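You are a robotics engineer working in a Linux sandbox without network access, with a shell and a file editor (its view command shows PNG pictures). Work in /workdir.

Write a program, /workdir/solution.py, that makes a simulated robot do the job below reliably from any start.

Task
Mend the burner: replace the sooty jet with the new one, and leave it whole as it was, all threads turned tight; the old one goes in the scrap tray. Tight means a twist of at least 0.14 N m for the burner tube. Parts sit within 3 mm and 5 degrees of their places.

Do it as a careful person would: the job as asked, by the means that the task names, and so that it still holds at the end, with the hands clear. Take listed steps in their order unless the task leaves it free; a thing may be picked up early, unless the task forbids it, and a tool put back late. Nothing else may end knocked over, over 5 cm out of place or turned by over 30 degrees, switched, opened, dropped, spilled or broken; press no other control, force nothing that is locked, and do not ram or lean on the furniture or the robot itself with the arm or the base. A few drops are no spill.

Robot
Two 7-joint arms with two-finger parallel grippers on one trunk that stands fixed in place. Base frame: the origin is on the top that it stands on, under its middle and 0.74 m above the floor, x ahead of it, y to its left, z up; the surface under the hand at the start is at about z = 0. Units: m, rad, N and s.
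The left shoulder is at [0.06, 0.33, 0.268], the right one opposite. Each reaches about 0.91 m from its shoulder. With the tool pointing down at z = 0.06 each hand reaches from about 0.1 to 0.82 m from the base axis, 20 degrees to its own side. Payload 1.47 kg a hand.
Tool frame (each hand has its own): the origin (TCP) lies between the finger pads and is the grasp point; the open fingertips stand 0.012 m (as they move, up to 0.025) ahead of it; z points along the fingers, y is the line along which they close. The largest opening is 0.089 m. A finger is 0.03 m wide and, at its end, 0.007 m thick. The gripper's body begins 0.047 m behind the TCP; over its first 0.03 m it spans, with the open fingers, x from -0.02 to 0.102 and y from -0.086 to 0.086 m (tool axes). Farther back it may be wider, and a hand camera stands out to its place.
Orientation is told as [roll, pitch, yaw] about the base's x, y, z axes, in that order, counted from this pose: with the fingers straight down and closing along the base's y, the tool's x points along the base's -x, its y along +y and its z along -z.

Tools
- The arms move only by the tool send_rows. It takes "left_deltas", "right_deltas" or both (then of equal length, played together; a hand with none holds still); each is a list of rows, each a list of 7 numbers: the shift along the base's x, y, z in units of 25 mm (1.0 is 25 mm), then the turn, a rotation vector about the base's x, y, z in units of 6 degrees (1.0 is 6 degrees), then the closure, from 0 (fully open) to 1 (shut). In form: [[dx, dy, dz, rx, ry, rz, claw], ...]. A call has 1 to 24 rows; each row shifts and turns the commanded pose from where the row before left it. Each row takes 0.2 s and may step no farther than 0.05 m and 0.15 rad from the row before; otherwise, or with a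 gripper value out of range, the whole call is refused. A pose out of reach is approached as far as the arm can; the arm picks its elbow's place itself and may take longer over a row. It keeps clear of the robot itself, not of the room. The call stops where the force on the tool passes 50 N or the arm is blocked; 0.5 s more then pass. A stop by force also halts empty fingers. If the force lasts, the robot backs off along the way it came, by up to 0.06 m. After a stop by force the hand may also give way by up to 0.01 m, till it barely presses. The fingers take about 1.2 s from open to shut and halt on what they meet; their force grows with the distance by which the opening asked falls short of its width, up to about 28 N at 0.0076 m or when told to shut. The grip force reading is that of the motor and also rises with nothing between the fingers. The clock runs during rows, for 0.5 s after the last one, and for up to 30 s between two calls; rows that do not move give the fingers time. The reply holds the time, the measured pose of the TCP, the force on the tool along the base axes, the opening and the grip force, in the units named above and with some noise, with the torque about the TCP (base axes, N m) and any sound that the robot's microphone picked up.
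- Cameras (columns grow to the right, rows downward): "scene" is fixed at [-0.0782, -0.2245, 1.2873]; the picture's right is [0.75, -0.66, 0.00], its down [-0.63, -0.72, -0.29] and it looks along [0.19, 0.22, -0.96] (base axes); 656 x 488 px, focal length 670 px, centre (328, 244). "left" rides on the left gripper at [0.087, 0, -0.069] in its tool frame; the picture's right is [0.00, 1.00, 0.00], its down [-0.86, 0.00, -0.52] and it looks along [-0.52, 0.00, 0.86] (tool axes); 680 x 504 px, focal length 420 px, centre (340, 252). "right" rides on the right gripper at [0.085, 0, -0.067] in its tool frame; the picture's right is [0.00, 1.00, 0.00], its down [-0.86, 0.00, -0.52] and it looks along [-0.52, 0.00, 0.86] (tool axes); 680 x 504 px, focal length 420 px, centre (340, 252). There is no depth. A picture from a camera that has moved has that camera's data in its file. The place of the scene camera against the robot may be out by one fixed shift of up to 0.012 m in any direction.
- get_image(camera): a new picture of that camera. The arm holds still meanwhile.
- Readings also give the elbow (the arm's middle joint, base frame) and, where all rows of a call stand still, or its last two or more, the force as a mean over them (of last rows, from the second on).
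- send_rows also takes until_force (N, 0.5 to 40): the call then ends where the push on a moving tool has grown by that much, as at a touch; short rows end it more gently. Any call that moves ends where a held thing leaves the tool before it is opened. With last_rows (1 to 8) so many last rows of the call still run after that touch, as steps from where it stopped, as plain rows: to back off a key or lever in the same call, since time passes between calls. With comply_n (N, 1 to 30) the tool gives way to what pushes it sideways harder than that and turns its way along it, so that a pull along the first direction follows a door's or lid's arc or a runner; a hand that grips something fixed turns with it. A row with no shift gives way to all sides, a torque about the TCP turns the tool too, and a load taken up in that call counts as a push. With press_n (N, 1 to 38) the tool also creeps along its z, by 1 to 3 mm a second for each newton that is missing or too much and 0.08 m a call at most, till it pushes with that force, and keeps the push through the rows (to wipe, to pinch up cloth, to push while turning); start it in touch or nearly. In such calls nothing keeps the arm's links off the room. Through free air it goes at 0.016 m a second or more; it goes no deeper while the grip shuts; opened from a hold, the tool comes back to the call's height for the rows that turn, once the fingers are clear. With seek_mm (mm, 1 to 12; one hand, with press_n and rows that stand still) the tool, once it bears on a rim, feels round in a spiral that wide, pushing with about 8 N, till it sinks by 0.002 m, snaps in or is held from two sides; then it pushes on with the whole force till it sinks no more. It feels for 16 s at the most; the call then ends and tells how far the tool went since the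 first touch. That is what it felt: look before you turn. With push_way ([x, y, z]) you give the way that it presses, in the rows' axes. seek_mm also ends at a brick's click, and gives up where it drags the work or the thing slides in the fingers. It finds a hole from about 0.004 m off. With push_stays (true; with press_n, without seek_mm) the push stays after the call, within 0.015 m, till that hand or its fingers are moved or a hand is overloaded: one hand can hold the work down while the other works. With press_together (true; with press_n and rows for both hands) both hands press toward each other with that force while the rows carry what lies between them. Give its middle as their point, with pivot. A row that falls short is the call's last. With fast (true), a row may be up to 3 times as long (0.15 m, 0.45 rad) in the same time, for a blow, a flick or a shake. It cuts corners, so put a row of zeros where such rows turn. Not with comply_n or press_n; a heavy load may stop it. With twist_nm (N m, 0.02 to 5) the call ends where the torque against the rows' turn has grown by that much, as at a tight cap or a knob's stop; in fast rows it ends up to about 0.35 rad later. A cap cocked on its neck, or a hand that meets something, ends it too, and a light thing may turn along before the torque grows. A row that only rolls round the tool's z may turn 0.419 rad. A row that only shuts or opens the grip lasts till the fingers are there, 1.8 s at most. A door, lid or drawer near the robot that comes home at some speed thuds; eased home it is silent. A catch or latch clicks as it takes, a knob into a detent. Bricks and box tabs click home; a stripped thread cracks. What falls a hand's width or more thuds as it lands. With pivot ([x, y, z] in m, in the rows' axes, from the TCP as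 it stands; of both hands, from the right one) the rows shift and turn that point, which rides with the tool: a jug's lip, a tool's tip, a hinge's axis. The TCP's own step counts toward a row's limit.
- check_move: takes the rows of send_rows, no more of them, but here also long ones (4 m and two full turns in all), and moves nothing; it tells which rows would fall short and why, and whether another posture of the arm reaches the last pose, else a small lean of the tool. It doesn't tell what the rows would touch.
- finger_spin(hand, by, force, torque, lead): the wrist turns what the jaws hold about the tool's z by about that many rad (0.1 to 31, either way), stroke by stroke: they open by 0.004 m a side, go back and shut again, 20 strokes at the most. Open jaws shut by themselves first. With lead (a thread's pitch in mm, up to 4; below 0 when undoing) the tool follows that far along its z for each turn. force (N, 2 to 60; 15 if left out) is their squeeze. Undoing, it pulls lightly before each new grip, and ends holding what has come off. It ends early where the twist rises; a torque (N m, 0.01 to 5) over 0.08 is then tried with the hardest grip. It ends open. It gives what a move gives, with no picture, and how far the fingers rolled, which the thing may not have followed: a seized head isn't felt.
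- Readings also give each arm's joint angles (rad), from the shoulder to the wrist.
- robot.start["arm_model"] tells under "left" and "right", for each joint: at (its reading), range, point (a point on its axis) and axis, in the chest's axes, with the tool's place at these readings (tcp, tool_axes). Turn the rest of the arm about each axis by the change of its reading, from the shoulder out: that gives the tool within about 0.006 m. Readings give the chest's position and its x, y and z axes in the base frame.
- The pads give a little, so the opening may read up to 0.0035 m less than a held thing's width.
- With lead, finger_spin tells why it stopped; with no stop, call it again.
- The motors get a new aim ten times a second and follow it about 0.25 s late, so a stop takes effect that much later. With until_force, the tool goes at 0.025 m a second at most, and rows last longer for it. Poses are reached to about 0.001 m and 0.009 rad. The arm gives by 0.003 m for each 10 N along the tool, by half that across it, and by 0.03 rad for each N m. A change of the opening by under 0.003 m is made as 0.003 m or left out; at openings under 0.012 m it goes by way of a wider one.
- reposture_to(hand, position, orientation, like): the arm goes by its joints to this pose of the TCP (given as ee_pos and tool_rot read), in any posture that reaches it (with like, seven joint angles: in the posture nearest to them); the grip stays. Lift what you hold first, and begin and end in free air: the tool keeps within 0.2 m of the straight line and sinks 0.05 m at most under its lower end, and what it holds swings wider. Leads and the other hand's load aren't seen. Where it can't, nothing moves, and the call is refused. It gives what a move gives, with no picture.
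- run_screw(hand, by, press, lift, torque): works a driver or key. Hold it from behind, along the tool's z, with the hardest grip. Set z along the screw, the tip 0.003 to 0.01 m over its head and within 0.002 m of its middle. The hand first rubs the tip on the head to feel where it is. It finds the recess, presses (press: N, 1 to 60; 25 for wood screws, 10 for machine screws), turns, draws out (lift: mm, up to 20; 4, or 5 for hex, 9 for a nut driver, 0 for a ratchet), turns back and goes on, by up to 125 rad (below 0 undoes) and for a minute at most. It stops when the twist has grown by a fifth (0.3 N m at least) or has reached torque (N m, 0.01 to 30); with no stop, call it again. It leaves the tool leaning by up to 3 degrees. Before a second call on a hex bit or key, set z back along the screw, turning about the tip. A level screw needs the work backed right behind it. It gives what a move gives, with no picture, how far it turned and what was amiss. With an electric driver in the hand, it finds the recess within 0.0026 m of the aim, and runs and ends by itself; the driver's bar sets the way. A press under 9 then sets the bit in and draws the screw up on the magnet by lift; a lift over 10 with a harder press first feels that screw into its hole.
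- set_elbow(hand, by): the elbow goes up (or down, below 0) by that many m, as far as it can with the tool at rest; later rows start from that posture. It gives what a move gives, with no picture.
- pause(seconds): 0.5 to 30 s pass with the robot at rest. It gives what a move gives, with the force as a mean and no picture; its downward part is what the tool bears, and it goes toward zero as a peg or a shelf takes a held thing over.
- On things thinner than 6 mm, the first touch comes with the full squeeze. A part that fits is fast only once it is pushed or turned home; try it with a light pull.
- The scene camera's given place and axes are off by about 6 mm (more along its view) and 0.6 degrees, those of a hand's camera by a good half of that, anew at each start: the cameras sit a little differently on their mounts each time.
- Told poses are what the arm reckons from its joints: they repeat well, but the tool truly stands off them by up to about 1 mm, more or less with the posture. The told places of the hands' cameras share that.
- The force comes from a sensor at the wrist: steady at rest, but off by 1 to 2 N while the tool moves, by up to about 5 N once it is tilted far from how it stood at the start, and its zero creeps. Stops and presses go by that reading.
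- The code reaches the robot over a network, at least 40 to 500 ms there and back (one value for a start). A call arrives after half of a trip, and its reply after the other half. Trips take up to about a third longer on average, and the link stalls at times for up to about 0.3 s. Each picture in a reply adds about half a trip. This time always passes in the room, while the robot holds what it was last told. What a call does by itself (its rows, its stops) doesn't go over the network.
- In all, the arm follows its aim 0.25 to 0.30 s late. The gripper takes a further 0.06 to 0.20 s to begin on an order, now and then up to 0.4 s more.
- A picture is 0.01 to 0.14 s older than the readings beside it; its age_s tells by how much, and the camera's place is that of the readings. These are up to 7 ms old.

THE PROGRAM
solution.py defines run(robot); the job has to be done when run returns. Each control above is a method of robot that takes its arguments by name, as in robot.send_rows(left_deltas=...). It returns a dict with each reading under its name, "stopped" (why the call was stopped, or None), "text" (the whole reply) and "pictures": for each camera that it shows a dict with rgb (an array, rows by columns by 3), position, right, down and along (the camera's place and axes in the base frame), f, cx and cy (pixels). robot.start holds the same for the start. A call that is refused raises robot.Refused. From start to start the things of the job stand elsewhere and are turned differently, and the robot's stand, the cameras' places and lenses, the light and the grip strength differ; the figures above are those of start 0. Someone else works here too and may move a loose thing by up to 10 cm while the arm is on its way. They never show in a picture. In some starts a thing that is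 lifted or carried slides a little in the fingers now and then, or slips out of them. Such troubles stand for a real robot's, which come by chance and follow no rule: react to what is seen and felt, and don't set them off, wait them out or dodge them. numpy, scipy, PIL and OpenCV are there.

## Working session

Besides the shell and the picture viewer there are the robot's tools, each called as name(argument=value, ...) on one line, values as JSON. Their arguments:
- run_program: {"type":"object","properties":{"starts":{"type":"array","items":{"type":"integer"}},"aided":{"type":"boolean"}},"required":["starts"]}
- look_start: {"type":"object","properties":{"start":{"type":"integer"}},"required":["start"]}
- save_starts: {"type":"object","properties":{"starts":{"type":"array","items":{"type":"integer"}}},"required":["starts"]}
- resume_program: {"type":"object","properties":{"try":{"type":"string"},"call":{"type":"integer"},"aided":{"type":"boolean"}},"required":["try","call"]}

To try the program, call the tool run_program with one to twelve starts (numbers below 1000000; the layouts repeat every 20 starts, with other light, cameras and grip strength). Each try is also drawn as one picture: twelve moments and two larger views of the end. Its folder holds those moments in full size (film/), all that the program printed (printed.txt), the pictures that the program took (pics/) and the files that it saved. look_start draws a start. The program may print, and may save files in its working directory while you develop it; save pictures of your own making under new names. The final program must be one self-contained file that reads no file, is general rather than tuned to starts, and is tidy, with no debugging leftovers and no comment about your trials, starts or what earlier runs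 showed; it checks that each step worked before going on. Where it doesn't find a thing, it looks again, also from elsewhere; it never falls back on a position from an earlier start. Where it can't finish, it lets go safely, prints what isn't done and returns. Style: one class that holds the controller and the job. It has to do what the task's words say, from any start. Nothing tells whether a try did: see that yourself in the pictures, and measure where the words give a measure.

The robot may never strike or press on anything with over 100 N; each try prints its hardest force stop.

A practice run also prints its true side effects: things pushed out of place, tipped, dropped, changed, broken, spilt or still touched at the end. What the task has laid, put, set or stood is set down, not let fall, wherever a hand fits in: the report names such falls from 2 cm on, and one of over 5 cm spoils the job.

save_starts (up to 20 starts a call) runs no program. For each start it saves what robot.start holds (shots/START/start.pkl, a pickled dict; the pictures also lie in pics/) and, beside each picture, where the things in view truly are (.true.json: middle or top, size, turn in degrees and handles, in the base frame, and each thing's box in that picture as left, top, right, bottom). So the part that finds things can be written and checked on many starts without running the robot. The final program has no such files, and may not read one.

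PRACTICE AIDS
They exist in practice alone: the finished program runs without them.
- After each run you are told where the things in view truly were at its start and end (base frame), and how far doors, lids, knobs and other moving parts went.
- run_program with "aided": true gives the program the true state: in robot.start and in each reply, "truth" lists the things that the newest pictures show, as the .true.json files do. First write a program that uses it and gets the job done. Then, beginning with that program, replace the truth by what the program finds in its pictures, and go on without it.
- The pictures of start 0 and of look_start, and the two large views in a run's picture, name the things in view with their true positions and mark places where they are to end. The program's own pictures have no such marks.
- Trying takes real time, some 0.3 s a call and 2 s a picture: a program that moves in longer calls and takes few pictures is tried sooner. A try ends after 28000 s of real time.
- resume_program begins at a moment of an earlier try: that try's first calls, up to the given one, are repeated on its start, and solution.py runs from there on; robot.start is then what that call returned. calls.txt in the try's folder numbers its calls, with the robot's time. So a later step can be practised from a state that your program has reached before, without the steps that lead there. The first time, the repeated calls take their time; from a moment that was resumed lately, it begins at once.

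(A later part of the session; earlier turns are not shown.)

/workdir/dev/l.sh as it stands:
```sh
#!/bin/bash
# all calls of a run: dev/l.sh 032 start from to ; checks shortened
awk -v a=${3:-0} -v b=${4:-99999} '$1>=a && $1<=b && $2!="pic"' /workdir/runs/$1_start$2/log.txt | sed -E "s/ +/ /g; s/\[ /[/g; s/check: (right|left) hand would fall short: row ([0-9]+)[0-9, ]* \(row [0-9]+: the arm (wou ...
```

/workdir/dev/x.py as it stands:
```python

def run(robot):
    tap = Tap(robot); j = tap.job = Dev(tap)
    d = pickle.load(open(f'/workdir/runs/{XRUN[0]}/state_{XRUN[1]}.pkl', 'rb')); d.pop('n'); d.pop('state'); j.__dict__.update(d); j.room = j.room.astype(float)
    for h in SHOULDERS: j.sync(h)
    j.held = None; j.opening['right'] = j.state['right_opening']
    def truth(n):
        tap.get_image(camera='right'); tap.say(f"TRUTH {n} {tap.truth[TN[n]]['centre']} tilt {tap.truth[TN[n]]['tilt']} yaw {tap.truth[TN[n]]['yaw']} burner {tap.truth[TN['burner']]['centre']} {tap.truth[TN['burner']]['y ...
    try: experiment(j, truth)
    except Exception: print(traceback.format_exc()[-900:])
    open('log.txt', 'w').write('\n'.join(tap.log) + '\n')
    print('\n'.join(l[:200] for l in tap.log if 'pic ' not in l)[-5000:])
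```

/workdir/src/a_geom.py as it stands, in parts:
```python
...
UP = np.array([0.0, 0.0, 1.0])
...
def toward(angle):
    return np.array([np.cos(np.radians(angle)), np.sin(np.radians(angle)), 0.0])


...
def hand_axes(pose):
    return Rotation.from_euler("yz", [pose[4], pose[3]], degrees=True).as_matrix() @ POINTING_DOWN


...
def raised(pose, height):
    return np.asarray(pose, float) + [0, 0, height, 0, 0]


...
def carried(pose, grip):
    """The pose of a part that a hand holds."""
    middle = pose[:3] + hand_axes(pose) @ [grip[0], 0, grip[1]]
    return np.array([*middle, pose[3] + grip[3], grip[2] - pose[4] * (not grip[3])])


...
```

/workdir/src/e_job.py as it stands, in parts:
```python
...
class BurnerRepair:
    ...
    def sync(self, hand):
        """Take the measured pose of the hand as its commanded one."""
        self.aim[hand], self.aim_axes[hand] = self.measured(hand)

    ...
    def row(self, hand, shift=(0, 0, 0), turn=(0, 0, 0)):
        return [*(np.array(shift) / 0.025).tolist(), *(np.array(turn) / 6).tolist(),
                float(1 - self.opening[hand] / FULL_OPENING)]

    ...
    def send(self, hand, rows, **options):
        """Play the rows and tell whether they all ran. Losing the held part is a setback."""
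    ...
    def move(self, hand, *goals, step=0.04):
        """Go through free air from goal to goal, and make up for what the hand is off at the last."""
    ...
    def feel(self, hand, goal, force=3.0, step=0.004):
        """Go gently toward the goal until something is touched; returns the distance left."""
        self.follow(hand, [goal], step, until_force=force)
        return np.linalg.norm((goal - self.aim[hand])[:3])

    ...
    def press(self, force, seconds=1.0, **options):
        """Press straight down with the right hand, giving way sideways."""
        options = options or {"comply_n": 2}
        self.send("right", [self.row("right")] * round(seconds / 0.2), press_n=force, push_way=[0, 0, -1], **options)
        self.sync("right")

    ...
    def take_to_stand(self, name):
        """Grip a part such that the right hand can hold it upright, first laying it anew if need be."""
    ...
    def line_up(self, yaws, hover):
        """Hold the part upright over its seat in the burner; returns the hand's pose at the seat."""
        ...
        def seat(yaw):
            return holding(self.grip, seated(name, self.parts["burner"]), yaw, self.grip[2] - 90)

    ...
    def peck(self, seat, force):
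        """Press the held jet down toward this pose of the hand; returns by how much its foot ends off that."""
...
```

```bash
cd /workdir; W=150 dev/l.sh 066 193 375 425 | sed -E 's/ q=\[.*//'; echo; W=150 dev/l.sh 066 190 433 470 | sed -E 's/ q=\[.*//'; echo;  W=150 dev/l.sh 066 190 591 608 | sed -E 's/ q=\[.*//'
```

```text
 375.8 r n17 p=[212.4 146.3 116.3] r=[0.2 -44.8 -0.2] F=[0.6, -0.6, -0.3] Tz=0.08 op=13.5
 375.8 # grip new jet [235.3 146.3 107.8 359.9 89.4] q=0.55 err [0.3 0.3 0.8] y180 t0 BEFORE err [0.5 0.3 -0.1] y180 t0
 375.8 # confirm burner [234.9 144.5 38. 0. 90. ] q=0.52 err [-0.1 -0.5 0. ] y-89 t0
 377.4 r n1 p=[213.2 145.5 114.7] r=[0.2 -45.3 -0.2] F=[0.5, -0.8, -0.7] Tz=0.09 op=13.5
 378.4 r n1 p=[212.7 144.4 115.7] r=[0.2 -45.4 -0.3] F=[0.5, -0.6, -0.6] Tz=0.08 op=13.5
 379.9 r n3 p=[212.1 151. 104.6] r=[0.2 -45.4 -0.2] F=[0.7, -0.6, -0.6] Tz=0.08 op=13.5
 381.8 r n8 {until_force: 3.0} p=[212.1 150.9 100.4] r=[0.2 -45.4 -0.2] F=[0.1, -0.4, 0.1] Tz=0.08 op=13.5
 384.0 r n7 {press_n: 3, comply_n: 2} p=[212.2 151. 100.3] r=[0.3 -45.5 -0.4] F=[-0.4, -2.3, 4.9] Tz=0.05 op=13.5
 385.9 r n5 {press_n: 1, comply_n: 2} p=[212.2 151. 100.3] r=[0.3 -45.5 -0.3] F=[0.2, -1.3, 2.4] Tz=0.06 op=13.5
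 385.9 # depth None None q=11.12 
 387.4 r n3 p=[212.4 144.3 103.1] r=[-0.2 -45.4 0.1] F=[0.8, -0.5, -0.8] Tz=0.07 op=13.5
 388.4 r n1 p=[212.5 144.1 104. ] r=[-0.3 -45.4 0.1] F=[0.6, -0.5, -0.5] Tz=0.06 op=13.5
 390.4 r n8 {until_force: 3.0} p=[212.7 145. 98.2] r=[-0.3 -45.4 0.1] F=[0.5, -0.6, -0.4] Tz=0.09 op=13.5
 392.7 r n7 {press_n: 10, comply_n: 2} p=[212.4 145.1 96.4] r=[0.2 -46.1 -0.6] F=[0.4, -2.4, 9.0] Tz=0.04 op=13.5
 394.5 r n5 {press_n: 1, comply_n: 2} p=[212.4 145. 96.5] r=[0.2 -45.9 -0.4] F=[2.4, 1.0, 2.1] Tz=0.1 op=13.5
 394.5 # depth None None q=7.49 
 396.0 r n3 p=[212.4 144.9 102.5] r=[-0.5 -45.4 0.1] F=[0.4, -0.6, -0.4] Tz=0.08 op=13.5
 397.1 r n1 p=[212.7 144.8 104.6] r=[-0.5 -45.5 0.6] F=[0.5, -0.7, -0.7] Tz=0.09 op=13.5
 399.0 r n8 {until_force: 3.0} p=[212.8 144.9 98.2] r=[-0.5 -45.5 0.6] F=[0.5, -0.7, 0.0] Tz=0.11 op=13.5
 401.3 r n7 {press_n: 12, comply_n: 2} p=[212.3 144.9 96.4] r=[0.1 -46.3 -0.1] F=[0.8, -0.7, 10.6] Tz=0.07 op=13.5
 403.2 r n5 {press_n: 1, comply_n: 2} p=[212. 144.5 97. ] r=[-0.2 -46. 0.2] F=[1.2, 0.2, 3.3] Tz=0.09 op=13.5
 403.2 # depth None None q=8.03 
 404.7 r n3 p=[212.5 143.6 103.3] r=[-0.3 -45.2 0.3] F=[0.7, -0.7, -0.3] Tz=0.1 op=13.5
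 405.7 r n1 p=[211.7 144.3 104.1] r=[0.1 -45.4 0. ] F=[0.6, -0.4, -0.5] Tz=0.06 op=13.5
 407.7 r n8 {until_force: 3.0} p=[212.3 144.3 98.3] r=[0.1 -45.4 0. ] F=[0.5, -0.8, -0.5] Tz=0.09 op=13.5
 410.0 r n7 {press_n: 13, comply_n: 2} p=[212.1 144.7 96.2] r=[0.2 -46.1 -0.6] F=[1.1, -1.8, 12.8] Tz=0.07 op=13.5
 411.9 r n5 {press_n: 1, comply_n: 2} p=[212. 144.5 96.3] r=[0.4 -46. -0.5] F=[2.4, 1.2, 1.6] Tz=0.13 op=13.5
 411.9 # depth None None q=7.33 
 413.4 r n3 p=[213.7 143.3 103.4] r=[-0.3 -44.9 0.1] F=[0.6, -0.5, -0.7] Tz=0.08 op=13.5
 414.5 r n1 p=[213.9 144.7 104.2] r=[-0.2 -45.6 0.1] F=[0.7, -0.5, -0.6] Tz=0.07 op=13.5
 416.2 r n8 {until_force: 3.0} p=[213.9 144.6 99.6] r=[-0.2 -45.6 0.1] F=[0.7, -0.5, -0.6] Tz=0.07 op=13.5
 418.5 r n7 {press_n: 10, comply_n: 2} p=[213.4 144.5 98.1] r=[0. -45.9 -0.2] F=[-0.3, -1.7, 8.7] Tz=0.05 op=13.5
 420.4 r n5 {press_n: 1, comply_n: 2} p=[213.3 144.5 98.3] r=[-0.4 -46.3 0.2] F=[0.8, -0.2, 3.2] Tz=0.09 op=13.5
 420.4 # depth None None q=9.45 
 421.8 r n3 p=[213.3 144. 102.7] r=[-0.1 -45.1 0.1] F=[0.7, -0.5, -0.8] Tz=0.08 op=13.5
 422.9 r n1 p=[213.8 144. 104.7] r=[-0.1 -45.1 0. ] F=[0.7, -0.6, -0.8] Tz=0.08 op=13.5
 424.9 r n8 {until_force: 3.0} p=[213.7 144.6 98.4] r=[-0.1 -45.2 0. ] F=[0.7, -0.2, 0.3] Tz=0.11 op=13.5

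 433.9 r n9 p=[327.1 112. 116.8] r=[-0.1 -44.2 -59.6] F=[0.7, -0.1, 0.4] Tz=-0.02 op=13.5
 433.9 # grip new jet [338.5 92.6 109.4 300.3 89.7] q=0.69 err [1.5 -0.4 0.4] y120 t1 BEFORE err [1.4 -0.4 -1.5] y120 t1
 433.9 # confirm burner [337.8 93.3 38. 0. 90. ] q=0.44 err [0.8 0.3 0. ] y-90 t0
 435.1 r n1 p=[326.3 112.4 114.7] r=[0.2 -44.6 -59.9] F=[0.8, -0.2, -0.4] Tz=-0.02 op=13.5
 436.4 r n3 p=[331.9 115.4 103.6] r=[0.2 -44.6 -59.9] F=[1.3, -0.4, -0.2] Tz=-0.06 op=13.5
 438.0 r n8 {until_force: 3.0} p=[331.8 115.9 98.9] r=[0.1 -44.6 -59.9] F=[1.1, -0.1, 0.7] Tz=-0.07 op=13.5
 440.1 r n7 {press_n: 3, comply_n: 2} p=[331.9 116. 98.9] r=[0.1 -44.6 -59.9] F=[-0.4, 0.0, 2.8] Tz=-0.12 op=13.5
 441.7 r n5 {press_n: 1, comply_n: 2} p=[331.9 116. 98.9] r=[0.1 -44.6 -59.9] F=[1.2, 0.0, 0.3] Tz=-0.08 op=13.5
 441.7 # depth None None q=10.69 
 443.0 r n3 p=[327.2 112.3 103.3] r=[-0.1 -44.1 -60.1] F=[1.0, -0.1, 0.2] Tz=-0.06 op=13.5
 444.6 r n8 {until_force: 3.0} p=[326.7 112.7 98.5] r=[-0.2 -44.1 -60.1] F=[1.1, 0.0, 0.1] Tz=-0.07 op=13.5
 446.6 r n7 {press_n: 10, comply_n: 2} p=[326.8 113. 95.6] r=[-0.4 -45.2 -59.9] F=[-0.8, -0.7, 10.0] Tz=-0.07 op=13.5
 448.3 r n5 {press_n: 1, comply_n: 2} p=[326.8 112.8 96. ] r=[-0.5 -45. -59.7] F=[0.8, -0.1, 2.6] Tz=-0.04 op=13.5
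 448.3 # depth None None q=7.92 
 449.6 r n3 p=[326.5 112.4 102.5] r=[0.3 -44.1 -60.3] F=[1.0, -0.5, -0.4] Tz=-0.04 op=13.5
 451.3 r n8 {until_force: 3.0} p=[326.6 112.6 97.7] r=[0.3 -44.1 -60.3] F=[1.3, -0.5, 0.7] Tz=-0.06 op=13.5
 453.4 r n7 {press_n: 12, comply_n: 2} p=[326.6 113.1 95.5] r=[0.3 -45.1 -60.7] F=[0.1, -2.0, 12.4] Tz=-0.11 op=13.5
 455.1 r n5 {press_n: 1, comply_n: 2} p=[326.6 112.6 96.4] r=[0.2 -44.4 -60.1] F=[2.1, 1.3, 2.3] Tz=-0.07 op=13.5
 455.1 # depth None None q=8.10 
 456.4 r n3 p=[326.2 111.9 102.3] r=[0. -44.4 -60.1] F=[1.0, -0.5, 0.0] Tz=-0.04 op=13.5
 457.3 r n1 p=[326.8 112.6 103.4] r=[0. -44.4 -60.1] F=[1.0, -0.4, 0.1] Tz=-0.03 op=13.5
 459.0 r n8 {until_force: 3.0} p=[326.5 112.8 97.6] r=[0. -44.4 -60.1] F=[0.9, -0.7, 0.1] Tz=-0.08 op=13.5
 461.1 r n7 {press_n: 13, comply_n: 2} p=[326.3 113.4 95.3] r=[0.1 -45.9 -60.2] F=[-0.3, -0.3, 13.3] Tz=-0.1 op=13.5
 462.7 r n5 {press_n: 1, comply_n: 2} p=[326.1 113.1 95.9] r=[0. -45.5 -60. ] F=[2.3, 1.5, 2.6] Tz=0.0 op=13.5
 462.7 # depth None None q=8.03 
 464.0 r n3 p=[327.3 110.8 102.4] r=[-0.4 -44.3 -59.8] F=[1.0, -0.1, -0.1] Tz=-0.06 op=13.5
 464.8 r n1 p=[327.4 110.6 103.5] r=[0.6 -44.5 -60.5] F=[1.0, 0.0, -0.3] Tz=-0.05 op=13.5
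 466.5 r n8 {until_force: 3.0} p=[327.1 111.7 98.3] r=[0.5 -44.4 -60.4] F=[-0.3, 1.0, -0.3] Tz=-0.11 op=13.5
 468.6 r n7 {press_n: 10, comply_n: 2} p=[326.8 112. 97.1] r=[1. -44.6 -61. ] F=[0.1, 0.6, 10.3] Tz=-0.11 op=13.5

 591.6 r n16 p=[326.4 112.6 116.3] r=[0.2 -44.6 -60. ] F=[1.7, -0.5, -0.5] Tz=-0.1 op=13.5
 591.6 # grip new jet [338.1 92.4 106.8 300.1 89.9] q=0.72 err [1.1 -0.6 -0.2] y120 t1 BEFORE err [1. -0.4 0. ] y120 t1
 591.6 # confirm burner [337.7 92.9 38. 0. 90. ] q=0.34 err [0.7 -0.1 0. ] y-90 t0
 592.8 r n1 p=[325.4 113.1 116.4] r=[0.1 -44.5 -59.9] F=[1.5, -0.3, -0.4] Tz=-0.09 op=13.5
 594.1 r n3 p=[331.4 116. 105.5] r=[0.1 -44.5 -60. ] F=[1.3, 0.0, -0.2] Tz=-0.07 op=13.5
 595.8 r n8 {until_force: 3.0} p=[331.2 116.2 100.9] r=[0. -44.5 -59.9] F=[1.2, -0.3, 0.5] Tz=-0.09 op=13.5
 597.8 r n7 {press_n: 3, comply_n: 2} p=[331.3 116.3 100.8] r=[0.1 -44.7 -60. ] F=[1.0, -1.0, 2.6] Tz=-0.11 op=13.5
 599.5 r n5 {press_n: 1, comply_n: 2} p=[331.3 116.2 100.9] r=[0.1 -44.5 -59.9] F=[1.5, -0.4, 0.1] Tz=-0.08 op=13.5
 599.5 # depth None None q=10.36 
 600.7 r n3 p=[325.2 112.6 104.8] r=[0.1 -44.5 -59.9] F=[1.4, 0.0, 0.0] Tz=-0.09 op=13.5
 601.6 r n1 p=[327.1 113.2 105.4] r=[0.1 -44.5 -60. ] F=[1.5, -0.3, 0.0] Tz=-0.08 op=13.5
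 603.3 r n8 {until_force: 3.0} p=[326.6 112.8 98.8] r=[-0.1 -44.7 -59.9] F=[1.8, -0.2, 0.1] Tz=-0.13 op=13.5
 605.4 r n7 {press_n: 10, comply_n: 2} p=[326.3 113.3 95.5] r=[0.1 -46. -60.2] F=[-0.2, -2.3, 11.5] Tz=-0.16 op=13.5
 607.1 r n5 {press_n: 1, comply_n: 2} p=[326.4 112.5 95.7] r=[0.4 -45. -60.1] F=[3.3, 1.8, 2.2] Tz=-0.05 op=13.5
 607.1 # depth None None q=5.35 
```

```bash
cd /workdir; cat dev/xb.sh; cat > dev/wig.py <<'E'
def experiment(j, truth):
    n='new jet'; out=[]; L=j.robot.log
    j.take_to_stand(n); seat=j.line_up(range(0,360,15),hover=0.026)
    rim=j.peck(seat+[*(0.0065*toward(seat[3]+90)),0,0],3)[2]; out.append(f'rim {rim*1000:.2f} yaw {seat[3]:.0f}')
    foot = (carried(seat, j.grip)[:3] - 0.015 * UP - seat[:3]) @ hand_axes(seat)
    a,b=toward(seat[3]),toward(seat[3]+90)
    V={'plain':([0*UP]*7,2),'c1':([0*UP]*7,1),'twist':([0*UP]*2+[4*UP,-4*UP,-4*UP,4*UP,4*UP,-4*UP,0*UP],2),
       'rock':([0*UP]*2+[2*a,-2*a+2*b,-2*a-2*b,2*a-2*b,2*a+2*b,-2*a,0*UP],2),'twistNC':([0*UP]*2+[4*UP,-4*UP,-4*UP,4*UP,4*UP,-4*UP,0*UP],0)}
    for key,(turns,c) in V.items():
        line=key+': '
        for off in (0*a,0.0008*a,-0.0008*a,0.0008*b,-0.0008*b):
            s=seat+[*off,0,0]; above, here = raised(s, 0.015), j.aim["right"]
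            j.move("right", raised(here, max(above[2] - here[2], 0)), above, step=0.005); j.feel("right", s, step=0.002)
            try: j.send('right',[j.row('right',turn=t) for t in turns],press_n=10,push_way=[0,0,-1],pivot=(j.aim_axes['right']@foot).tolist(),**({'comply_n':c} if c else {}))
            except j.robot.Refused as e: line+=str(e)[:100]; break
            j.sync('right'); j.press(1)
            o=j.aim["right"][:3] - seat[:3] + (j.aim_axes["right"] - hand_axes(seat)) @ foot
            line+=f'{(rim-o[2])*1000:.1f}({o@a*1000:.1f},{o@b*1000:.1f}) '
        j.robot.get_image(camera='right'); out.append(line+f" tilt {j.robot.truth['new jet']['tilt']} burner {j.robot.truth['bench burner']['centre']}")
    open('full.txt','w').write('\n'.join(L)); j.robot.log=out
E
(echo "XRUN=('066_start193','fit_new_jet')"; cat dev/wig.py) | dev/xb.sh
```

```text
#!/bin/bash
cd /workdir; cat src/[a-e]_*.py dev/hook.py dev/x.py - > solution.py; python -c "import ast;ast.parse(open('solution.py').read())"
```

resume_program(try="066_start193", call=212, aided=true)

```text
start 193: the program ran to its end; ended at 608 s after 143 calls; force stops 0; side effects: bn tank is still touched; bn jet is still touched; picture: runs/067_start193/film.png
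truly, at the start (base frame, m): wind shield middle [0.235, 0.145, 0.109], turned -90.0 degrees; new jet middle [0.274, -0.005, 0.006], turned 81.0 degrees; burner tube middle [0.235, 0.145, 0.104], turned -90.0 degrees; scrap tray top [0.091, 0.091, 0.004], turned 80.0 degrees; burner leaflet middle [0.433, 0.249, 0.133], turned -100.0 degrees; small gas can middle [0.215, -0.135, 0.07], turned -90.0 degrees; bench burner middle [0.235, 0.145, 0.038], turned -90.0 degrees
truly, at the end (base frame, m): wind shield middle [0.16, -0.069, 0.051], turned -115.0 degrees; new jet middle [0.234, 0.144, 0.088], turned 172.0 degrees; burner tube middle [0.47, -0.019, 0.04], turned -21.0 degrees; sooty jet middle [0.084, 0.115, 0.01], turned 48.0 degrees; scrap tray top [0.091, 0.092, 0.004], turned 80.0 degrees; bench burner middle [0.234, 0.145, 0.038], turned -89.0 degrees; scrap tray middle [0.091, 0.092, 0.009], turned 80.0 degrees; burner leaflet middle [0.433, 0.249, 0.133], turned -100.0 degrees; small gas can middle [0.215, -0.135, 0.07], turned -90.0 degrees
rim 10.97 yaw 360
plain: 3.9(0.1,0.6) 3.0(0.9,0.5) 4.0(-0.5,-0.0) 4.2(-0.3,0.5) 3.3(-0.4,-0.3)  tilt 4 burner [0.234, 0.144, 0.038]
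c1: 3.5(-0.0,-0.2) 3.2(-0.0,-0.5) 3.7(-0.3,-0.5) 3.1(0.1,0.1) 3.1(-0.1,-0.3)  tilt 5 burner [0.234, 0.144, 0.038]
twist: 3.6(-0.3,-0.1) 2.9(0.3,0.0) 3.7(-0.6,-0.0) 4.0(-0.7,-0.1) 3.5(-0.3,0.1)  tilt 4 burner [0.234, 0.144, 0.038]
rock: 3.5(-0.3,0.0) 2.9(-0.0,-0.1) 4.1(-1.1,-0.2) 2.9(0.1,-0.1) 2.8(0.1,0.1)  tilt 6 burner [0.234, 0.144, 0.038]
twistNC: 3.3(-0.2,0.2) 2.9(-0.2,0.3) 3.5(-0.6,0.2) 3.7(-0.4,0.6) 4.0(-1.1,-0.1)  tilt 1 burner [0.234, 0.145, 0.038]
```

```bash
cd /workdir && ls && wc -l src/* && cat src/e_job.py
```

```text
dev
pics
runs
shots
solution.py
src
start0
  276 src/a_geom.py
  150 src/b_vis.py
  106 src/c_room.py
  169 src/d_find.py
 1082 src/e_job.py
 1783 total


# ---------------------------------------------------------------------------------------------
# The robot and its job

# Poses from which the right hand's camera looks over the table, above everything on it.
SURVEY = [(0.30, -0.22, 0.33, -30, 20), (0.30, 0.02, 0.33, -20, 20), (0.26, 0.25, 0.33, -40, 20),
          (0.18, 0.17, 0.33, -110, 20), (0.22, -0.06, 0.33, -110, 20), (0.52, -0.14, 0.33, 180, 15),
          (0.50, 0.03, 0.33, -170, 18), (0.46, 0.19, 0.33, -160, 20)]
PARKED = {"left": (0.25, 0.58, 0.33, -127, 0), "right": (0.33, -0.36, 0.33, 180, 0)}
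PARKED_JOINTS = {"left": [-0.9, -0.5, 0.0, 2.25, 0.0, 1.45, 0.0], "right": [-0.1, -0.5, 0.0, 2.25, 0.0, 1.45, 0.0]}
YAWS = range(0, 360, 30)
LEAST_QUALITY = {"burner": 0.45, "tray": 0.3, "shield": 0.33, "tube": 0.36, "old jet": 0.36, "new jet": 0.36}
TRAY_FLOOR = 0.003
SEARCH_PATTERN = [(0, 0), (0.0015, 0), (0.0015, 180), (0.0015, 90), (0.0015, 270), (0.003, 0), (0.003, 180)]
TIGHT_TORQUE = 0.25
TRIES = 12


class Setback(Exception):
    """A step went wrong and may be tried again, once the parts named have been found anew."""

    def __init__(self, what, *parts):
        super().__init__(what)
        self.parts = parts


class BurnerRepair:
    """The right hand does the work and carries the camera; the left one holds the burner down."""

    def __init__(self, robot):
        self.robot, self.state = robot, robot.start
        self.aim, self.aim_axes = {}, {}
        self.opening = dict.fromkeys(SHOULDERS, FULL_OPENING)
        for hand in SHOULDERS:
            self.sync(hand)
        self.mount, self.grey = np.zeros(6), None
        self.heights = self.room = None
        self.parts = {}
        self.fitted = ["old jet", "tube", "shield"]
        self.held = self.holder = self.grip = self.unloaded = None
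        self.vanes, self.screwed_on = None, THREAD_TURN
        self.kept_free = np.zeros((0, 3))
        self.setbacks, self.chance = 0, np.random.default_rng(0)

    # -- Moving ---------------------------------------------------------------------------------

    def sync(self, hand):
        """Take the measured pose of the hand as its commanded one."""
        self.aim[hand], self.aim_axes[hand] = self.measured(hand)

    def measured(self, hand):
        place = np.array(self.state[f"{hand}_ee_pos"])
        axes = Rotation.from_euler("xyz", self.state[f"{hand}_tool_rot"]).as_matrix() @ POINTING_DOWN
        joints = np.degrees(self.state[f"{hand}_joint angles"])
        roll = (joints[4] + joints[6]) * (1 if hand == "left" else -1)
        about = neutral_yaw(hand, place) + roll
        yaw = about + wrap(bearing(axes[:, 1]) - 90 - about)
        return np.array([*place, yaw, np.degrees(np.arctan2(axes[2, 0], -axes[2, 2]))]), axes

    def row(self, hand, shift=(0, 0, 0), turn=(0, 0, 0)):
        return [*(np.array(shift) / 0.025).tolist(), *(np.array(turn) / 6).tolist(),
                float(1 - self.opening[hand] / FULL_OPENING)]

    def rows_along(self, hand, path):
        rows, place, axes = [], self.aim[hand][:3], self.aim_axes[hand]
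        for pose in path:
            turn = Rotation.from_matrix(hand_axes(pose) @ axes.T).as_rotvec(degrees=True)
            rows.append(self.row(hand, pose[:3] - place, turn))
            place, axes = pose[:3], hand_axes(pose)
        return rows

    def send(self, hand, rows, **options):
        """Play the rows and tell whether they all ran. Losing the held part is a setback."""
        self.state = self.robot.send_rows(**{f"{hand}_deltas": rows}, **options)
        if self.held and not self.grips(self.holder, self.held):
            self.sync(hand)
            lost, self.held = self.held, None
            self.parts[lost] = carried(self.aim[self.holder], self.grip)
            if lost in self.fitted:
                self.fitted.remove(lost)
            raise Setback(f"the {lost} slipped out of the fingers", lost)
        return not self.state["stopped"]

    def grips(self, hand, name):
        least, most = np.array(HANDLING[name]["widths"]) + JET_EXCESS * self.grip[3] / 90 * np.array([0.5, 1])
        return least < self.state[f"{hand}_opening"] < most and "left the tool" not in self.state["text"]

    def follow(self, hand, goals, step=0.04, **options):
        """Go straight from goal to goal, and tell whether the hand has arrived."""
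        brisk = not options and not self.held and self.aim[hand][2] > 0.2 and min(goal[2] for goal in goals) > 0.2
        path = interpolate([self.aim[hand], *goals], step, 15 if brisk else 7.5)
        for first in range(0, len(path), 24):
            part = path[first:first + 24]
            ran = self.send(hand, self.rows_along(hand, part), **({"fast": True} if brisk else options))
            self.aim[hand], self.aim_axes[hand] = part[-1], hand_axes(part[-1])
            gap = self.measured(hand)[0] - part[-1]
            if not ran or np.linalg.norm(gap[:3]) > 0.012 or np.abs(gap[3:]).max() > 6:
                self.sync(hand)
                return False
        return True

    def move(self, hand, *goals, step=0.04):
        """Go through free air from goal to goal, and make up for what the hand is off at the last."""
        if not self.follow(hand, goals, step):
            raise Setback(f"the {hand} hand did not get where it was sent")
        if np.linalg.norm((self.measured(hand)[0] - goals[-1])[:3]) > 0.0009:
            self.sync(hand)
            if goals[-1][2] < 0.22:
                self.follow(hand, goals[-1:])

    def feel(self, hand, goal, force=3.0, step=0.004):
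        """Go gently toward the goal until something is touched; returns the distance left."""
        self.follow(hand, [goal], step, until_force=force)
        return np.linalg.norm((goal - self.aim[hand])[:3])

    def roll(self, angle, rate=22.0, **options):
        """Turn the right hand about its own axis, anticlockwise as seen from above."""
        count = int(np.ceil(abs(angle) / rate))
        turn = -self.aim_axes["right"][:, 2] * angle / count
        ran = self.send("right", [self.row("right", turn=turn)] * count, **options)
        self.sync("right")
        return ran

    def press(self, force, seconds=1.0, **options):
        """Press straight down with the right hand, giving way sideways."""
        options = options or {"comply_n": 2}
        self.send("right", [self.row("right")] * round(seconds / 0.2), press_n=force, push_way=[0, 0, -1], **options)
        self.sync("right")

    def set_opening(self, hand, opening):
        self.opening[hand] = opening
        self.send(hand, [self.row(hand)])

    def release(self, hand, name):
        """Open the fingers just wide enough to clear the part."""
        self.held = None
        self.set_opening(hand, self.open_for(name))
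        self.sync(hand)

    def open_for(self, name):
        return HANDLING[name]["opening"] + JET_EXCESS * self.grip[3] / 90

    # -- Keeping clear --------------------------------------------------------------------------

    def gap(self, points, ignore=()):
        """How near the points come to anything that stands on the table."""
        cells = np.clip(np.round((points - ROOM_CORNER) / CELL).astype(int), 0, np.array(self.room.shape) - 1)
        fixed = self.room[tuple(cells.T)] + np.maximum(points[:, 2] - CELL * self.room.shape[2], 0)
        return min([fixed.min()] + [distance_to_part(points, name, pose) for name, pose in self.everything().items()
                                    if name not in ignore and name != self.held])

    def everything(self):
        return {**self.parts, **{name: seated(name, self.parts["burner"]) for name in self.fitted}}

    def clearance(self, path, opening, ignore=(), loaded=False, hand="right"):
        """How near a hand, and what it holds, comes to the table's things along the path."""
        shape = hand_points(opening)
        points = np.array([shape @ hand_axes(pose).T + pose[:3] for pose in path])
        over_table = points[:, shape[:, 2] < -0.02, 2].min()
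        points = [points.reshape(-1, 3)]
        if loaded:
            points.append(np.vstack([piece for pose in path for piece in placed(self.held, carried(pose, self.grip))]))
            over_table = min(over_table, points[1][:, 2].min())
        wrists = np.vstack([wrist_middles(hand, pose) for pose in path])
        return min(over_table, self.gap(np.vstack(points), ignore), self.gap(wrists) - WRIST_RADIUS)

    def crossing(self, hand, opening, start, goal):
        """Both poses, raised as little as lets the hand go straight from the one to the other."""
        loaded = self.holder == hand and self.held is not None
        opening = self.open_for(self.held) if loaded else max(opening, 0.028)

        def room(path):
            return np.inf if self.room is None else self.clearance(path, opening, (), loaded, hand)

        at_ends = min(max(room([raised(pose, up)]) for up in (0, 0.05, 0.1)) for pose in (start, goal))
        for height in np.arange(max(min(start[2], goal[2]), 0.05), 0.41, 0.01):
            ends = [raised(pose, max(height - pose[2], 0)) for pose in (start, goal)]
            if room([ends[0], *interpolate(ends, 0.012, 8)]) > np.clip(at_ends - 0.002, 0.006, 0.014):
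                break
        return ends

    def route(self, hand, goal, opening):
        """A low way to the goal that is clear of everything, and on which the hand turns away from the robot."""
        start, crossing = self.aim[hand], functools.partial(self.crossing, hand, opening)
        if apart(start, goal) < 0.05 and abs(goal - start)[3:].max() < 20:
            return [*crossing(start, goal), goal]
        leaving, arriving = crossing(start, in_the_open(start)), crossing(in_the_open(goal), goal)
        return [*leaving, *crossing(leaving[1], arriving[0]), *arriving, goal]

    def travel(self, hand, goal):
        """Go to the goal by a clear way, and see that the elbow stays up and the forearm high over the table."""
        self.move(hand, *self.route(hand, unwound(hand, goal), self.opening[hand]))
        sunk = highest_elbow(hand, wrist_middles(hand, goal)[1])[2] - self.state[f"{hand}_elbow"][2]
        if sunk > 0.04:
            self.state = self.robot.set_elbow(hand=hand, by=float(sunk - 0.01))
            self.sync(hand)

    def reaches(self, hand, opening, *goals):
        """Whether the hand can travel to the first of the goals and go straight on to the others."""
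        corners = [self.aim[hand], *self.route(hand, goals[0], opening), *goals]
        paths = (interpolate(corners, 0.12 * scale, 40 * scale) for scale in (1, 2, 4))
        rows = self.rows_along(hand, next(path for path in paths if len(path) <= 24))
        rows = [[*row[:6], float(1 - opening / FULL_OPENING)] for row in rows]
        return "every row is in reach" in self.robot.check_move(**{f"{hand}_deltas": rows})["text"]

    def rank(self, hand, poses, openings, ignore=(), costs=0.0, least=0.002):
        """The numbers of the poses that are clear, also from above, the best first.

        After setbacks the ranking is shaken a little, so that other ways get their turn.
        """
        ranked = []
        for index, (opening, cost) in enumerate(np.broadcast(openings, costs + np.zeros(len(poses)))):
            pose = unwound(hand, poses[index])
            twist = abs(pose[3] - neutral_yaw(hand, pose))
            if twist < 168 and self.clearance([pose], opening, ignore, hand=hand) > least:
                room = self.clearance([raised(pose, up) for up in (0, 0.02, 0.05, 0.1)], opening, ignore, hand=hand)
                cost += abs(pose[3] - self.aim[hand][3]) + 4 * max(twist - 130, 0)
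                cost += 20000 * max(0.015 - room, 0) + 60000 * max(0.002 - room, 0)
                cost += 10000 * (crowding(pose) + stretch(hand, pose))
                cost += 40 * self.setbacks * self.chance.random()
                if room > least:
                    ranked.append((cost, index))
        return [index for _, index in sorted(ranked)]

    def choose(self, hand, poses, openings, hover=0.0, ignore=(), costs=0.0, least=0.002):
        """The best of the poses that is clear and in reach."""
        for index in self.rank(hand, poses, openings, ignore, costs, least)[:40]:
            pose = unwound(hand, poses[index])
            if self.reaches(hand, np.broadcast_to(openings, len(poses))[index], raised(pose, hover), pose):
                return pose
        return None

    def free_spots(self, radius, count, avoided=()):
        """Bare places near the burner, away from the avoided points, with room for a thing of this radius."""
        ground = GROUND[::2, ::2].reshape(-1, 3)
        taken = [GROUND[self.heights > 0], *avoided] + [
            np.vstack([*placed(name, pose), pose[:3]]) for name, pose in self.everything().items() if name != self.held]
        room = cKDTree(np.vstack(taken)[:, :2]).query(ground[:, :2])[0] - radius
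        ground, room = ground[room > 0.012, :2], room[room > 0.012]
        right, left, pole, burner = (np.linalg.norm(ground - place[:2], axis=1) for place in (
            SHOULDERS["right"], SHOULDERS["left"], np.zeros(2), self.parts["burner"]))
        cost = burner + 4 * np.maximum([0.03 - room, 0.27 - right, right - 0.6, 0.27 - left, 0.17 - pole], 0).sum(0)
        spots = []
        for spot in ground[np.argsort(cost)]:
            if len(spots) < count and all(apart(spot, other) > 0.028 for other in spots):
                spots.append(np.append(spot, 0.0))
        return spots

    # -- Looking --------------------------------------------------------------------------------

    def look(self):
        """A picture from the right hand, its fingers masked."""
        pose, axes = self.measured("right")
        view = make_view(self.robot.get_image(camera="right")["pictures"]["right"], self.mount, (pose[:3], axes))
        view["load"] = placed(self.held, carried(pose, self.grip)) if self.held and self.holder == "right" else []
        fingers = finger_pieces(self.state["right_opening"], margin=0.0005 if self.held else 0.002)
        return blocked(view, [piece @ axes.T + pose[:3] for piece in fingers])

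    def look_from(self, pose):
        """A picture from this pose, with the fingers out of the way if they are empty."""
        self.travel("right", pose)
        if not self.held and self.opening["right"] < FULL_OPENING:
            self.set_opening("right", FULL_OPENING)
        return self.look()

    def unhidden(self, views, name, place):
        """The views without what hides the named part: the held one and those nearer the camera."""
        others = [(other, pose) for other, pose in self.everything().items()
                  if other not in (*self.own(name), self.held, "tray") and apart(pose, place) > RADIUS[other]]
        return [blocked(view, view["load"] + [
            piece for other, pose in others for piece in placed(other, pose)
< truncated lines 287-785 >
...yaw + 5 - self.aim["right"][3], 25), rate=5, press_n=20, comply_n=2)

    def lifts_free(self):
        """Whether the tube comes up alone, by what the wrist bears more than with an empty hand."""
        start = self.aim["right"]
        for height in (0.006, 0.016):
            self.follow("right", [raised(start, height)], step=0.003)
            self.state = self.robot.pause(seconds=0.5)
            self.note("weight", None, None, self.unloaded - self.state["right_wrist_force"][2])
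            if self.unloaded - self.state["right_wrist_force"][2] > 5.5:
                self.follow("right", [start], step=0.002)
                return False
        return True

    def take_off_tube(self):
        if "tube" in self.fitted:
            low, high = self.roll_range()
            if self.held:
                self.regrip_tube(low)
            elif not self.pick("tube", [(low, 0)]):
                raise Setback("the hand does not get at the tube")
            for _ in range(int(2 * THREAD_TURN / (high - low + 1)) + 2):
                self.press(10)
                before = self.aim["right"][3]
                self.loosen(high)
                self.screwed_on -= self.aim["right"][3] - before
                self.press(1)
                if self.screwed_on < -30 and self.lifts_free():
                    break
                self.regrip_tube(low)
            else:
                raise Setback("the tube does not come off")
            self.grip = grip_of("tube", self.aim["right"], raised(seated("tube", self.parts["burner"]), 0.020))
            self.fitted.remove("tube")
        self.clear_away("tube")

    def get_over_old_jet(self):
        """Bring the right hand over the jet; returns the side from which the left one is to come, and the grip."""
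        name = "old jet"
        for side in self.holding_sides():
            grasps = [grasp_pose(name, seated(name, self.parts["burner"]), side + turn, -12) for turn in (0, 15, 30)]
            grasp = self.choose("right", grasps, HANDLING[name]["opening"], 0.08, self.own(name), least=-0.005)
            if grasp is not None:
                self.travel("right", raised(grasp, 0.08))
                if self.reaches("left", FULL_OPENING, self.holding_down(side, 0.16), self.holding_down(side)):
                    return side, grasp
        raise Setback("the hands do not get at the old jet")

    def pull_old_jet(self):
        """Draw the jet out of its socket while the left hand holds the burner down."""
        name = "old jet"
        self.opening.update(right=HANDLING[name]["opening"], left=FULL_OPENING)
        side, grasp = self.get_over_old_jet()
        self.travel("left", self.holding_down(side, 0.16))
        self.move("left", self.holding_down(side, 0.07))
        self.confirm("burner", [self.look()])
        self.move("left", self.holding_down(side, 0.045))
        if self.feel("left", self.holding_down(side), force=4, step=0.005) > 0.004:
            raise Setback("the left hand met something on its way to the burner", "burner")
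        self.set_opening("left", 0.0)
        if not 0.070 < self.state["left_opening"] < 0.083:
            raise Setback("the left hand missed the burner", "burner")
        self.move("right", raised(grasp, 0.04))
        self.confirm("burner", [self.look()], span=0.005)
        jet = seated(name, self.parts["burner"])
        self.close_on(name, jet, grasp_pose(name, jet, *grasp[3:]))
        self.move("right", raised(self.aim["right"], 0.03), step=0.004)
        self.fitted.remove(name)
        self.withdraw_left()
        self.confirm("burner", [self.look()])

    def scrap_old_jet(self):
        name = "old jet"
        if name in self.fitted:
            if self.held:
                self.release("right", name)
            self.pull_old_jet()
        elif not self.held:
            if self.in_tray(self.parts[name]):
                return
            if not self.pick(name, self.ways_to_lift(name)):
                self.lay_anew(name)
                raise Setback("the old jet had to be laid anew")

        tray = self.parts["tray"]
        poses = [raised(self.resting(tray, yaw, tilt), TRAY_FLOOR) for tilt in (0, -12, 15, -24, 30, 45) for yaw in YAWS]
        goal = self.choose("right", poses, self.open_for(name), 0.04, ("tray",), [3 * abs(pose[4]) for pose in poses])
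        if goal is None:
            raise Setback("the hand does not get at the tray")
        self.travel("right", raised(goal, 0.04))
        self.confirm("tray", [self.look()], span=0.012)
        goal[:2] += (self.parts["tray"] - tray)[:2]
        self.move("right", raised(goal, 0.02))
        self.feel("right", raised(goal, -0.005), force=2.5, step=0.003)
        self.release("right", name)
        self.move("right", raised(self.aim["right"], 0.06))
        self.parts[name], quality = match_at_rest([self.look()], self.grey, name, self.parts["tray"], TRAY_FLOOR, 0.03)
        self.note("in tray", name, self.parts[name], quality)
        if quality < LEAST_QUALITY[name] or not self.in_tray(self.parts[name]):
            raise Setback("the old jet is not seen in the tray", name)

    def peck(self, seat, force):
        """Press the held jet down toward this pose of the hand; returns by how much its foot ends off that."""
        foot = (carried(seat, self.grip)[:3] - HALF_LENGTH[self.held] * UP - seat[:3]) @ hand_axes(seat)
        above, here = raised(seat, 0.015), self.aim["right"]
        self.move("right", raised(here, max(above[2] - here[2], 0)), above, step=0.005)
        self.feel("right", seat, step=0.002)
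        self.press(force, 1.4)
        self.press(1)
        off = self.aim["right"][:3] - seat[:3] + (self.aim_axes["right"] - hand_axes(seat)) @ foot
        self.note("depth", None, None, 1000 * off[2])
        return off

    def find_socket(self, seat):
        """Feel the rim with the held jet, then peck about; tells whether the jet is in so deep that it will stay."""
        def beside(far, way):
            return seat + [*(far * toward(seat[3] + way)), 0, 0]

        rim = self.peck(beside(0.0065, 90), 3)[2]
        for far, way in SEARCH_PATTERN if 0.007 < rim < 0.0135 else ():
            aim = beside(far, way)
            for force, enough in ((10, 0.0044), (12, 0.0042), (13, 0.0040)):
                off = self.peck(aim, force)
                if rim - off[2] > enough:
                    return rim - off[2] < 0.007 and np.hypot(*off[:2]) < 0.004
                if rim - off[2] < 0.0014:
                    break
                aim[:2] += off[:2]
        return False

    def start_new_jet(self):
        """Stand the new jet in the mouth of the socket."""
        name = "new jet"
        self.take_to_stand(name)
        if not self.find_socket(self.line_up(range(0, 360, 15), hover=0.026)):
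            self.move("right", raised(self.aim["right"], 0.03), step=0.005)
            self.lay_anew(name)
            raise Setback("the new jet did not find its socket")
        self.release("right", name)
        self.move("right", raised(self.aim["right"], 0.04))
        del self.parts[name]
        self.fitted.append(name)

    def fit_new_jet(self):
        """Press the jet home, with the pads across the way in which the arm gives, so that it stays straight."""
        name = "new jet"
        if name not in self.fitted:
            self.start_new_jet()
        hover, opening = 0.045, HANDLING[name]["opening"]
        jet, turns = seated(name, self.parts["burner"]), np.arange(-165, 166, 15)
        grasp = self.choose("right", [grasp_pose(name, jet, neutral_yaw("right", jet) + turn, 0) for turn in turns],
                            opening, hover, self.own(name), costs=12.0 * abs(abs(turns) - 90))
        if grasp is None:
            raise Setback("the hand does not get at the new jet")
        self.opening["right"] = opening
        self.travel("right", raised(grasp, hover))
        height = self.seen_height(name)
        if height > 0.011:
            height = self.felt_height(name)
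            self.set_opening("right", opening)
        jet = raised(seated(name, self.parts["burner"]), height)
        self.close_on(name, jet, grasp_pose(name, jet, grasp[3], 0))
        for force in (13, 17, 22, 28):
            self.press(force, 1.6)
            if "snap" in self.state["text"]:
                break
        self.press(1)
        self.release("right", name)
        self.move("right", raised(grasp, hover))
        self.confirm("burner", [self.look()])
        if self.felt_height(name) > 0.002:
            raise Setback("the new jet is not home")

    def felt_height(self, name):
        """How far above its seat a jet stands, by a touch of the shut fingers on its top."""
        top = SEAT[name] + HALF_LENGTH[name] + fingertip_reach(0)
        touch = np.array([*self.parts["burner"][:2], top, *self.aim["right"][3:]])
        self.set_opening("right", 0.0)
        self.move("right", raised(touch, 0.016))
        self.feel("right", raised(touch, -0.005), force=2.5, step=0.002)
        height = self.aim["right"][2] - top
        self.note("felt", None, None, height * 1000)
        self.move("right", raised(touch, 0.025))
        if not -0.003 < height < 0.011:
            raise Setback(f"the {name} does not stand in its socket", name)
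        return height

    def seen_height(self, name):
        """How far above its seat a picture from where the hand is shows a part."""
        view = self.look()
        self.confirm("burner", [view])
        return self.height_in_seat(name, [view])

    def screw_on_tube(self):
        low, high = self.roll_range()
        if "tube" not in self.fitted:
            self.take_from_above("tube")
            seat = self.line_up(np.arange(high, low, -45), hover=0.050)
            self.move("right", raised(seat, 0.03))
            self.feel("right", seat, step=0.003)
            self.press(10)
            if self.aim["right"][2] - seat[2] > 0.008:
                self.press(10, seek_mm=4)
            del self.parts["tube"]
            self.fitted.append("tube")
            self.screwed_on = 0.0
        elif not self.held and not self.pick("tube", [(high, 0)]):
            raise Setback("the hand does not get at the tube")
        self.press(10)
        for _ in range(int(3 * THREAD_TURN / (high - low + 1)) + 24):
            before, easy = self.aim["right"][3], THREAD_TURN - 110 - self.screwed_on
            if before - low < 5:
                self.press(1, 0.6)
                self.regrip_tube(high)
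                self.press(10)
                continue
            angle, rate = (easy, 18) if easy > 20 else (110, 5)
            free = self.roll(-min(angle, before - low), rate, press_n=10, comply_n=2, twist_nm=0.08)
            tight = not free and self.tighten(low - 25)
            self.screwed_on = min(self.screwed_on + before - self.aim["right"][3], THREAD_TURN)
            if tight:
                break
        self.press(1)
        self.release("right", "tube")
        self.move("right", raised(self.aim["right"], 0.05))
        if not tight or self.seen_height("tube") > 0.0028 or self.screwed_on < THREAD_TURN - 400:
            self.take_off_tube()
            raise Setback("the tube did not go home on its thread")

    def tighten(self, limit):
        """Turn on in small steps while reading the twist; tells whether the tube is tight."""
        torques = [0.0]
        while len(torques) < 14 and self.aim["right"][3] > limit:
            self.roll(-3, press_n=10, comply_n=2)
            torques.append(self.state["right_ft_torque"][2])
            if torques[-1] >= TIGHT_TORQUE and torques[-2] >= 0.15:
                self.note("torques", torques)
                return True
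        self.note("torques", torques)
        return len(torques) == 14 and min(torques[-4:]) >= 0.18

    def put_shield_back(self):
        name = "shield"
        if name in self.fitted:
            return
        self.take_from_above(name)
        yaw = self.aim["right"][3] + wrap(self.vanes - self.parts[name][3], 120)
        seat = self.line_up([yaw, yaw + 120, yaw - 120], hover=0.105)
        self.move("right", raised(seat, 0.098))
        self.feel("right", raised(seat, -0.004), step=0.005)
        self.press(4)
        if self.aim["right"][2] - seat[2] > 0.003:
            self.press(8, seek_mm=5)
        self.press(1)
        self.release("right", name)
        self.move("right", raised(self.aim["right"], 0.07))
        del self.parts[name]
        self.fitted.append(name)
        if self.seen_height(name) > 0.0025:
            raise Setback("the shield is not home", name)

    # -- The job --------------------------------------------------------------------------------

    def attempt(self, step):
        """Do a step; after a setback, find again what is missing and take the step up where it stands."""
        missing = []
        for self.setbacks in range(TRIES):
            try:
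                if self.setbacks:
                    self.withdraw_left()
                if self.parts and self.held not in self.fitted:
                    for hand in SHOULDERS:
                        self.straighten(hand)
                    if self.setbacks and not missing:
                        self.regroup()
                while missing:
                    self.find(missing[-1])
                    missing.pop()
                step()
                return True
            except (Setback, self.robot.Refused) as setback:
                print(f"Setback: {setback}.")
                missing += [name for name in getattr(setback, "parts", ()) if name not in missing]
        return False

    def leave(self):
        """Put down what is still held, and take both hands away."""
        moves = [self.withdraw_left,
                 lambda: self.held and self.held not in self.fitted and self.stand_aside(),
                 lambda: self.held and self.let_go(),
                 lambda: self.move("right", raised(self.aim["right"], 0.33 - self.aim["right"][2]))]
        for move in moves:
            with contextlib.suppress(Setback, self.robot.Refused):
                move()

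    def run(self):
        steps = [("look over the table", self.survey),
                 ("see how the new jet lies", self.look_at_new_jet),
                 ("take the wind shield off", self.take_off_shield),
                 ("unscrew the burner tube", self.take_off_tube),
                 ("put the sooty jet in the scrap tray", self.scrap_old_jet),
                 ("fit the new jet", self.fit_new_jet),
                 ("screw the burner tube on tight", self.screw_on_tube),
                 ("put the wind shield back", self.put_shield_back)]
        while steps and self.attempt(steps[0][1]):
            steps.pop(0)
        self.leave()
        print("Not done: " + "; ".join(what for what, _ in steps) + "." if steps else "The burner is mended.")


def run(robot):
    BurnerRepair(robot).run()
```

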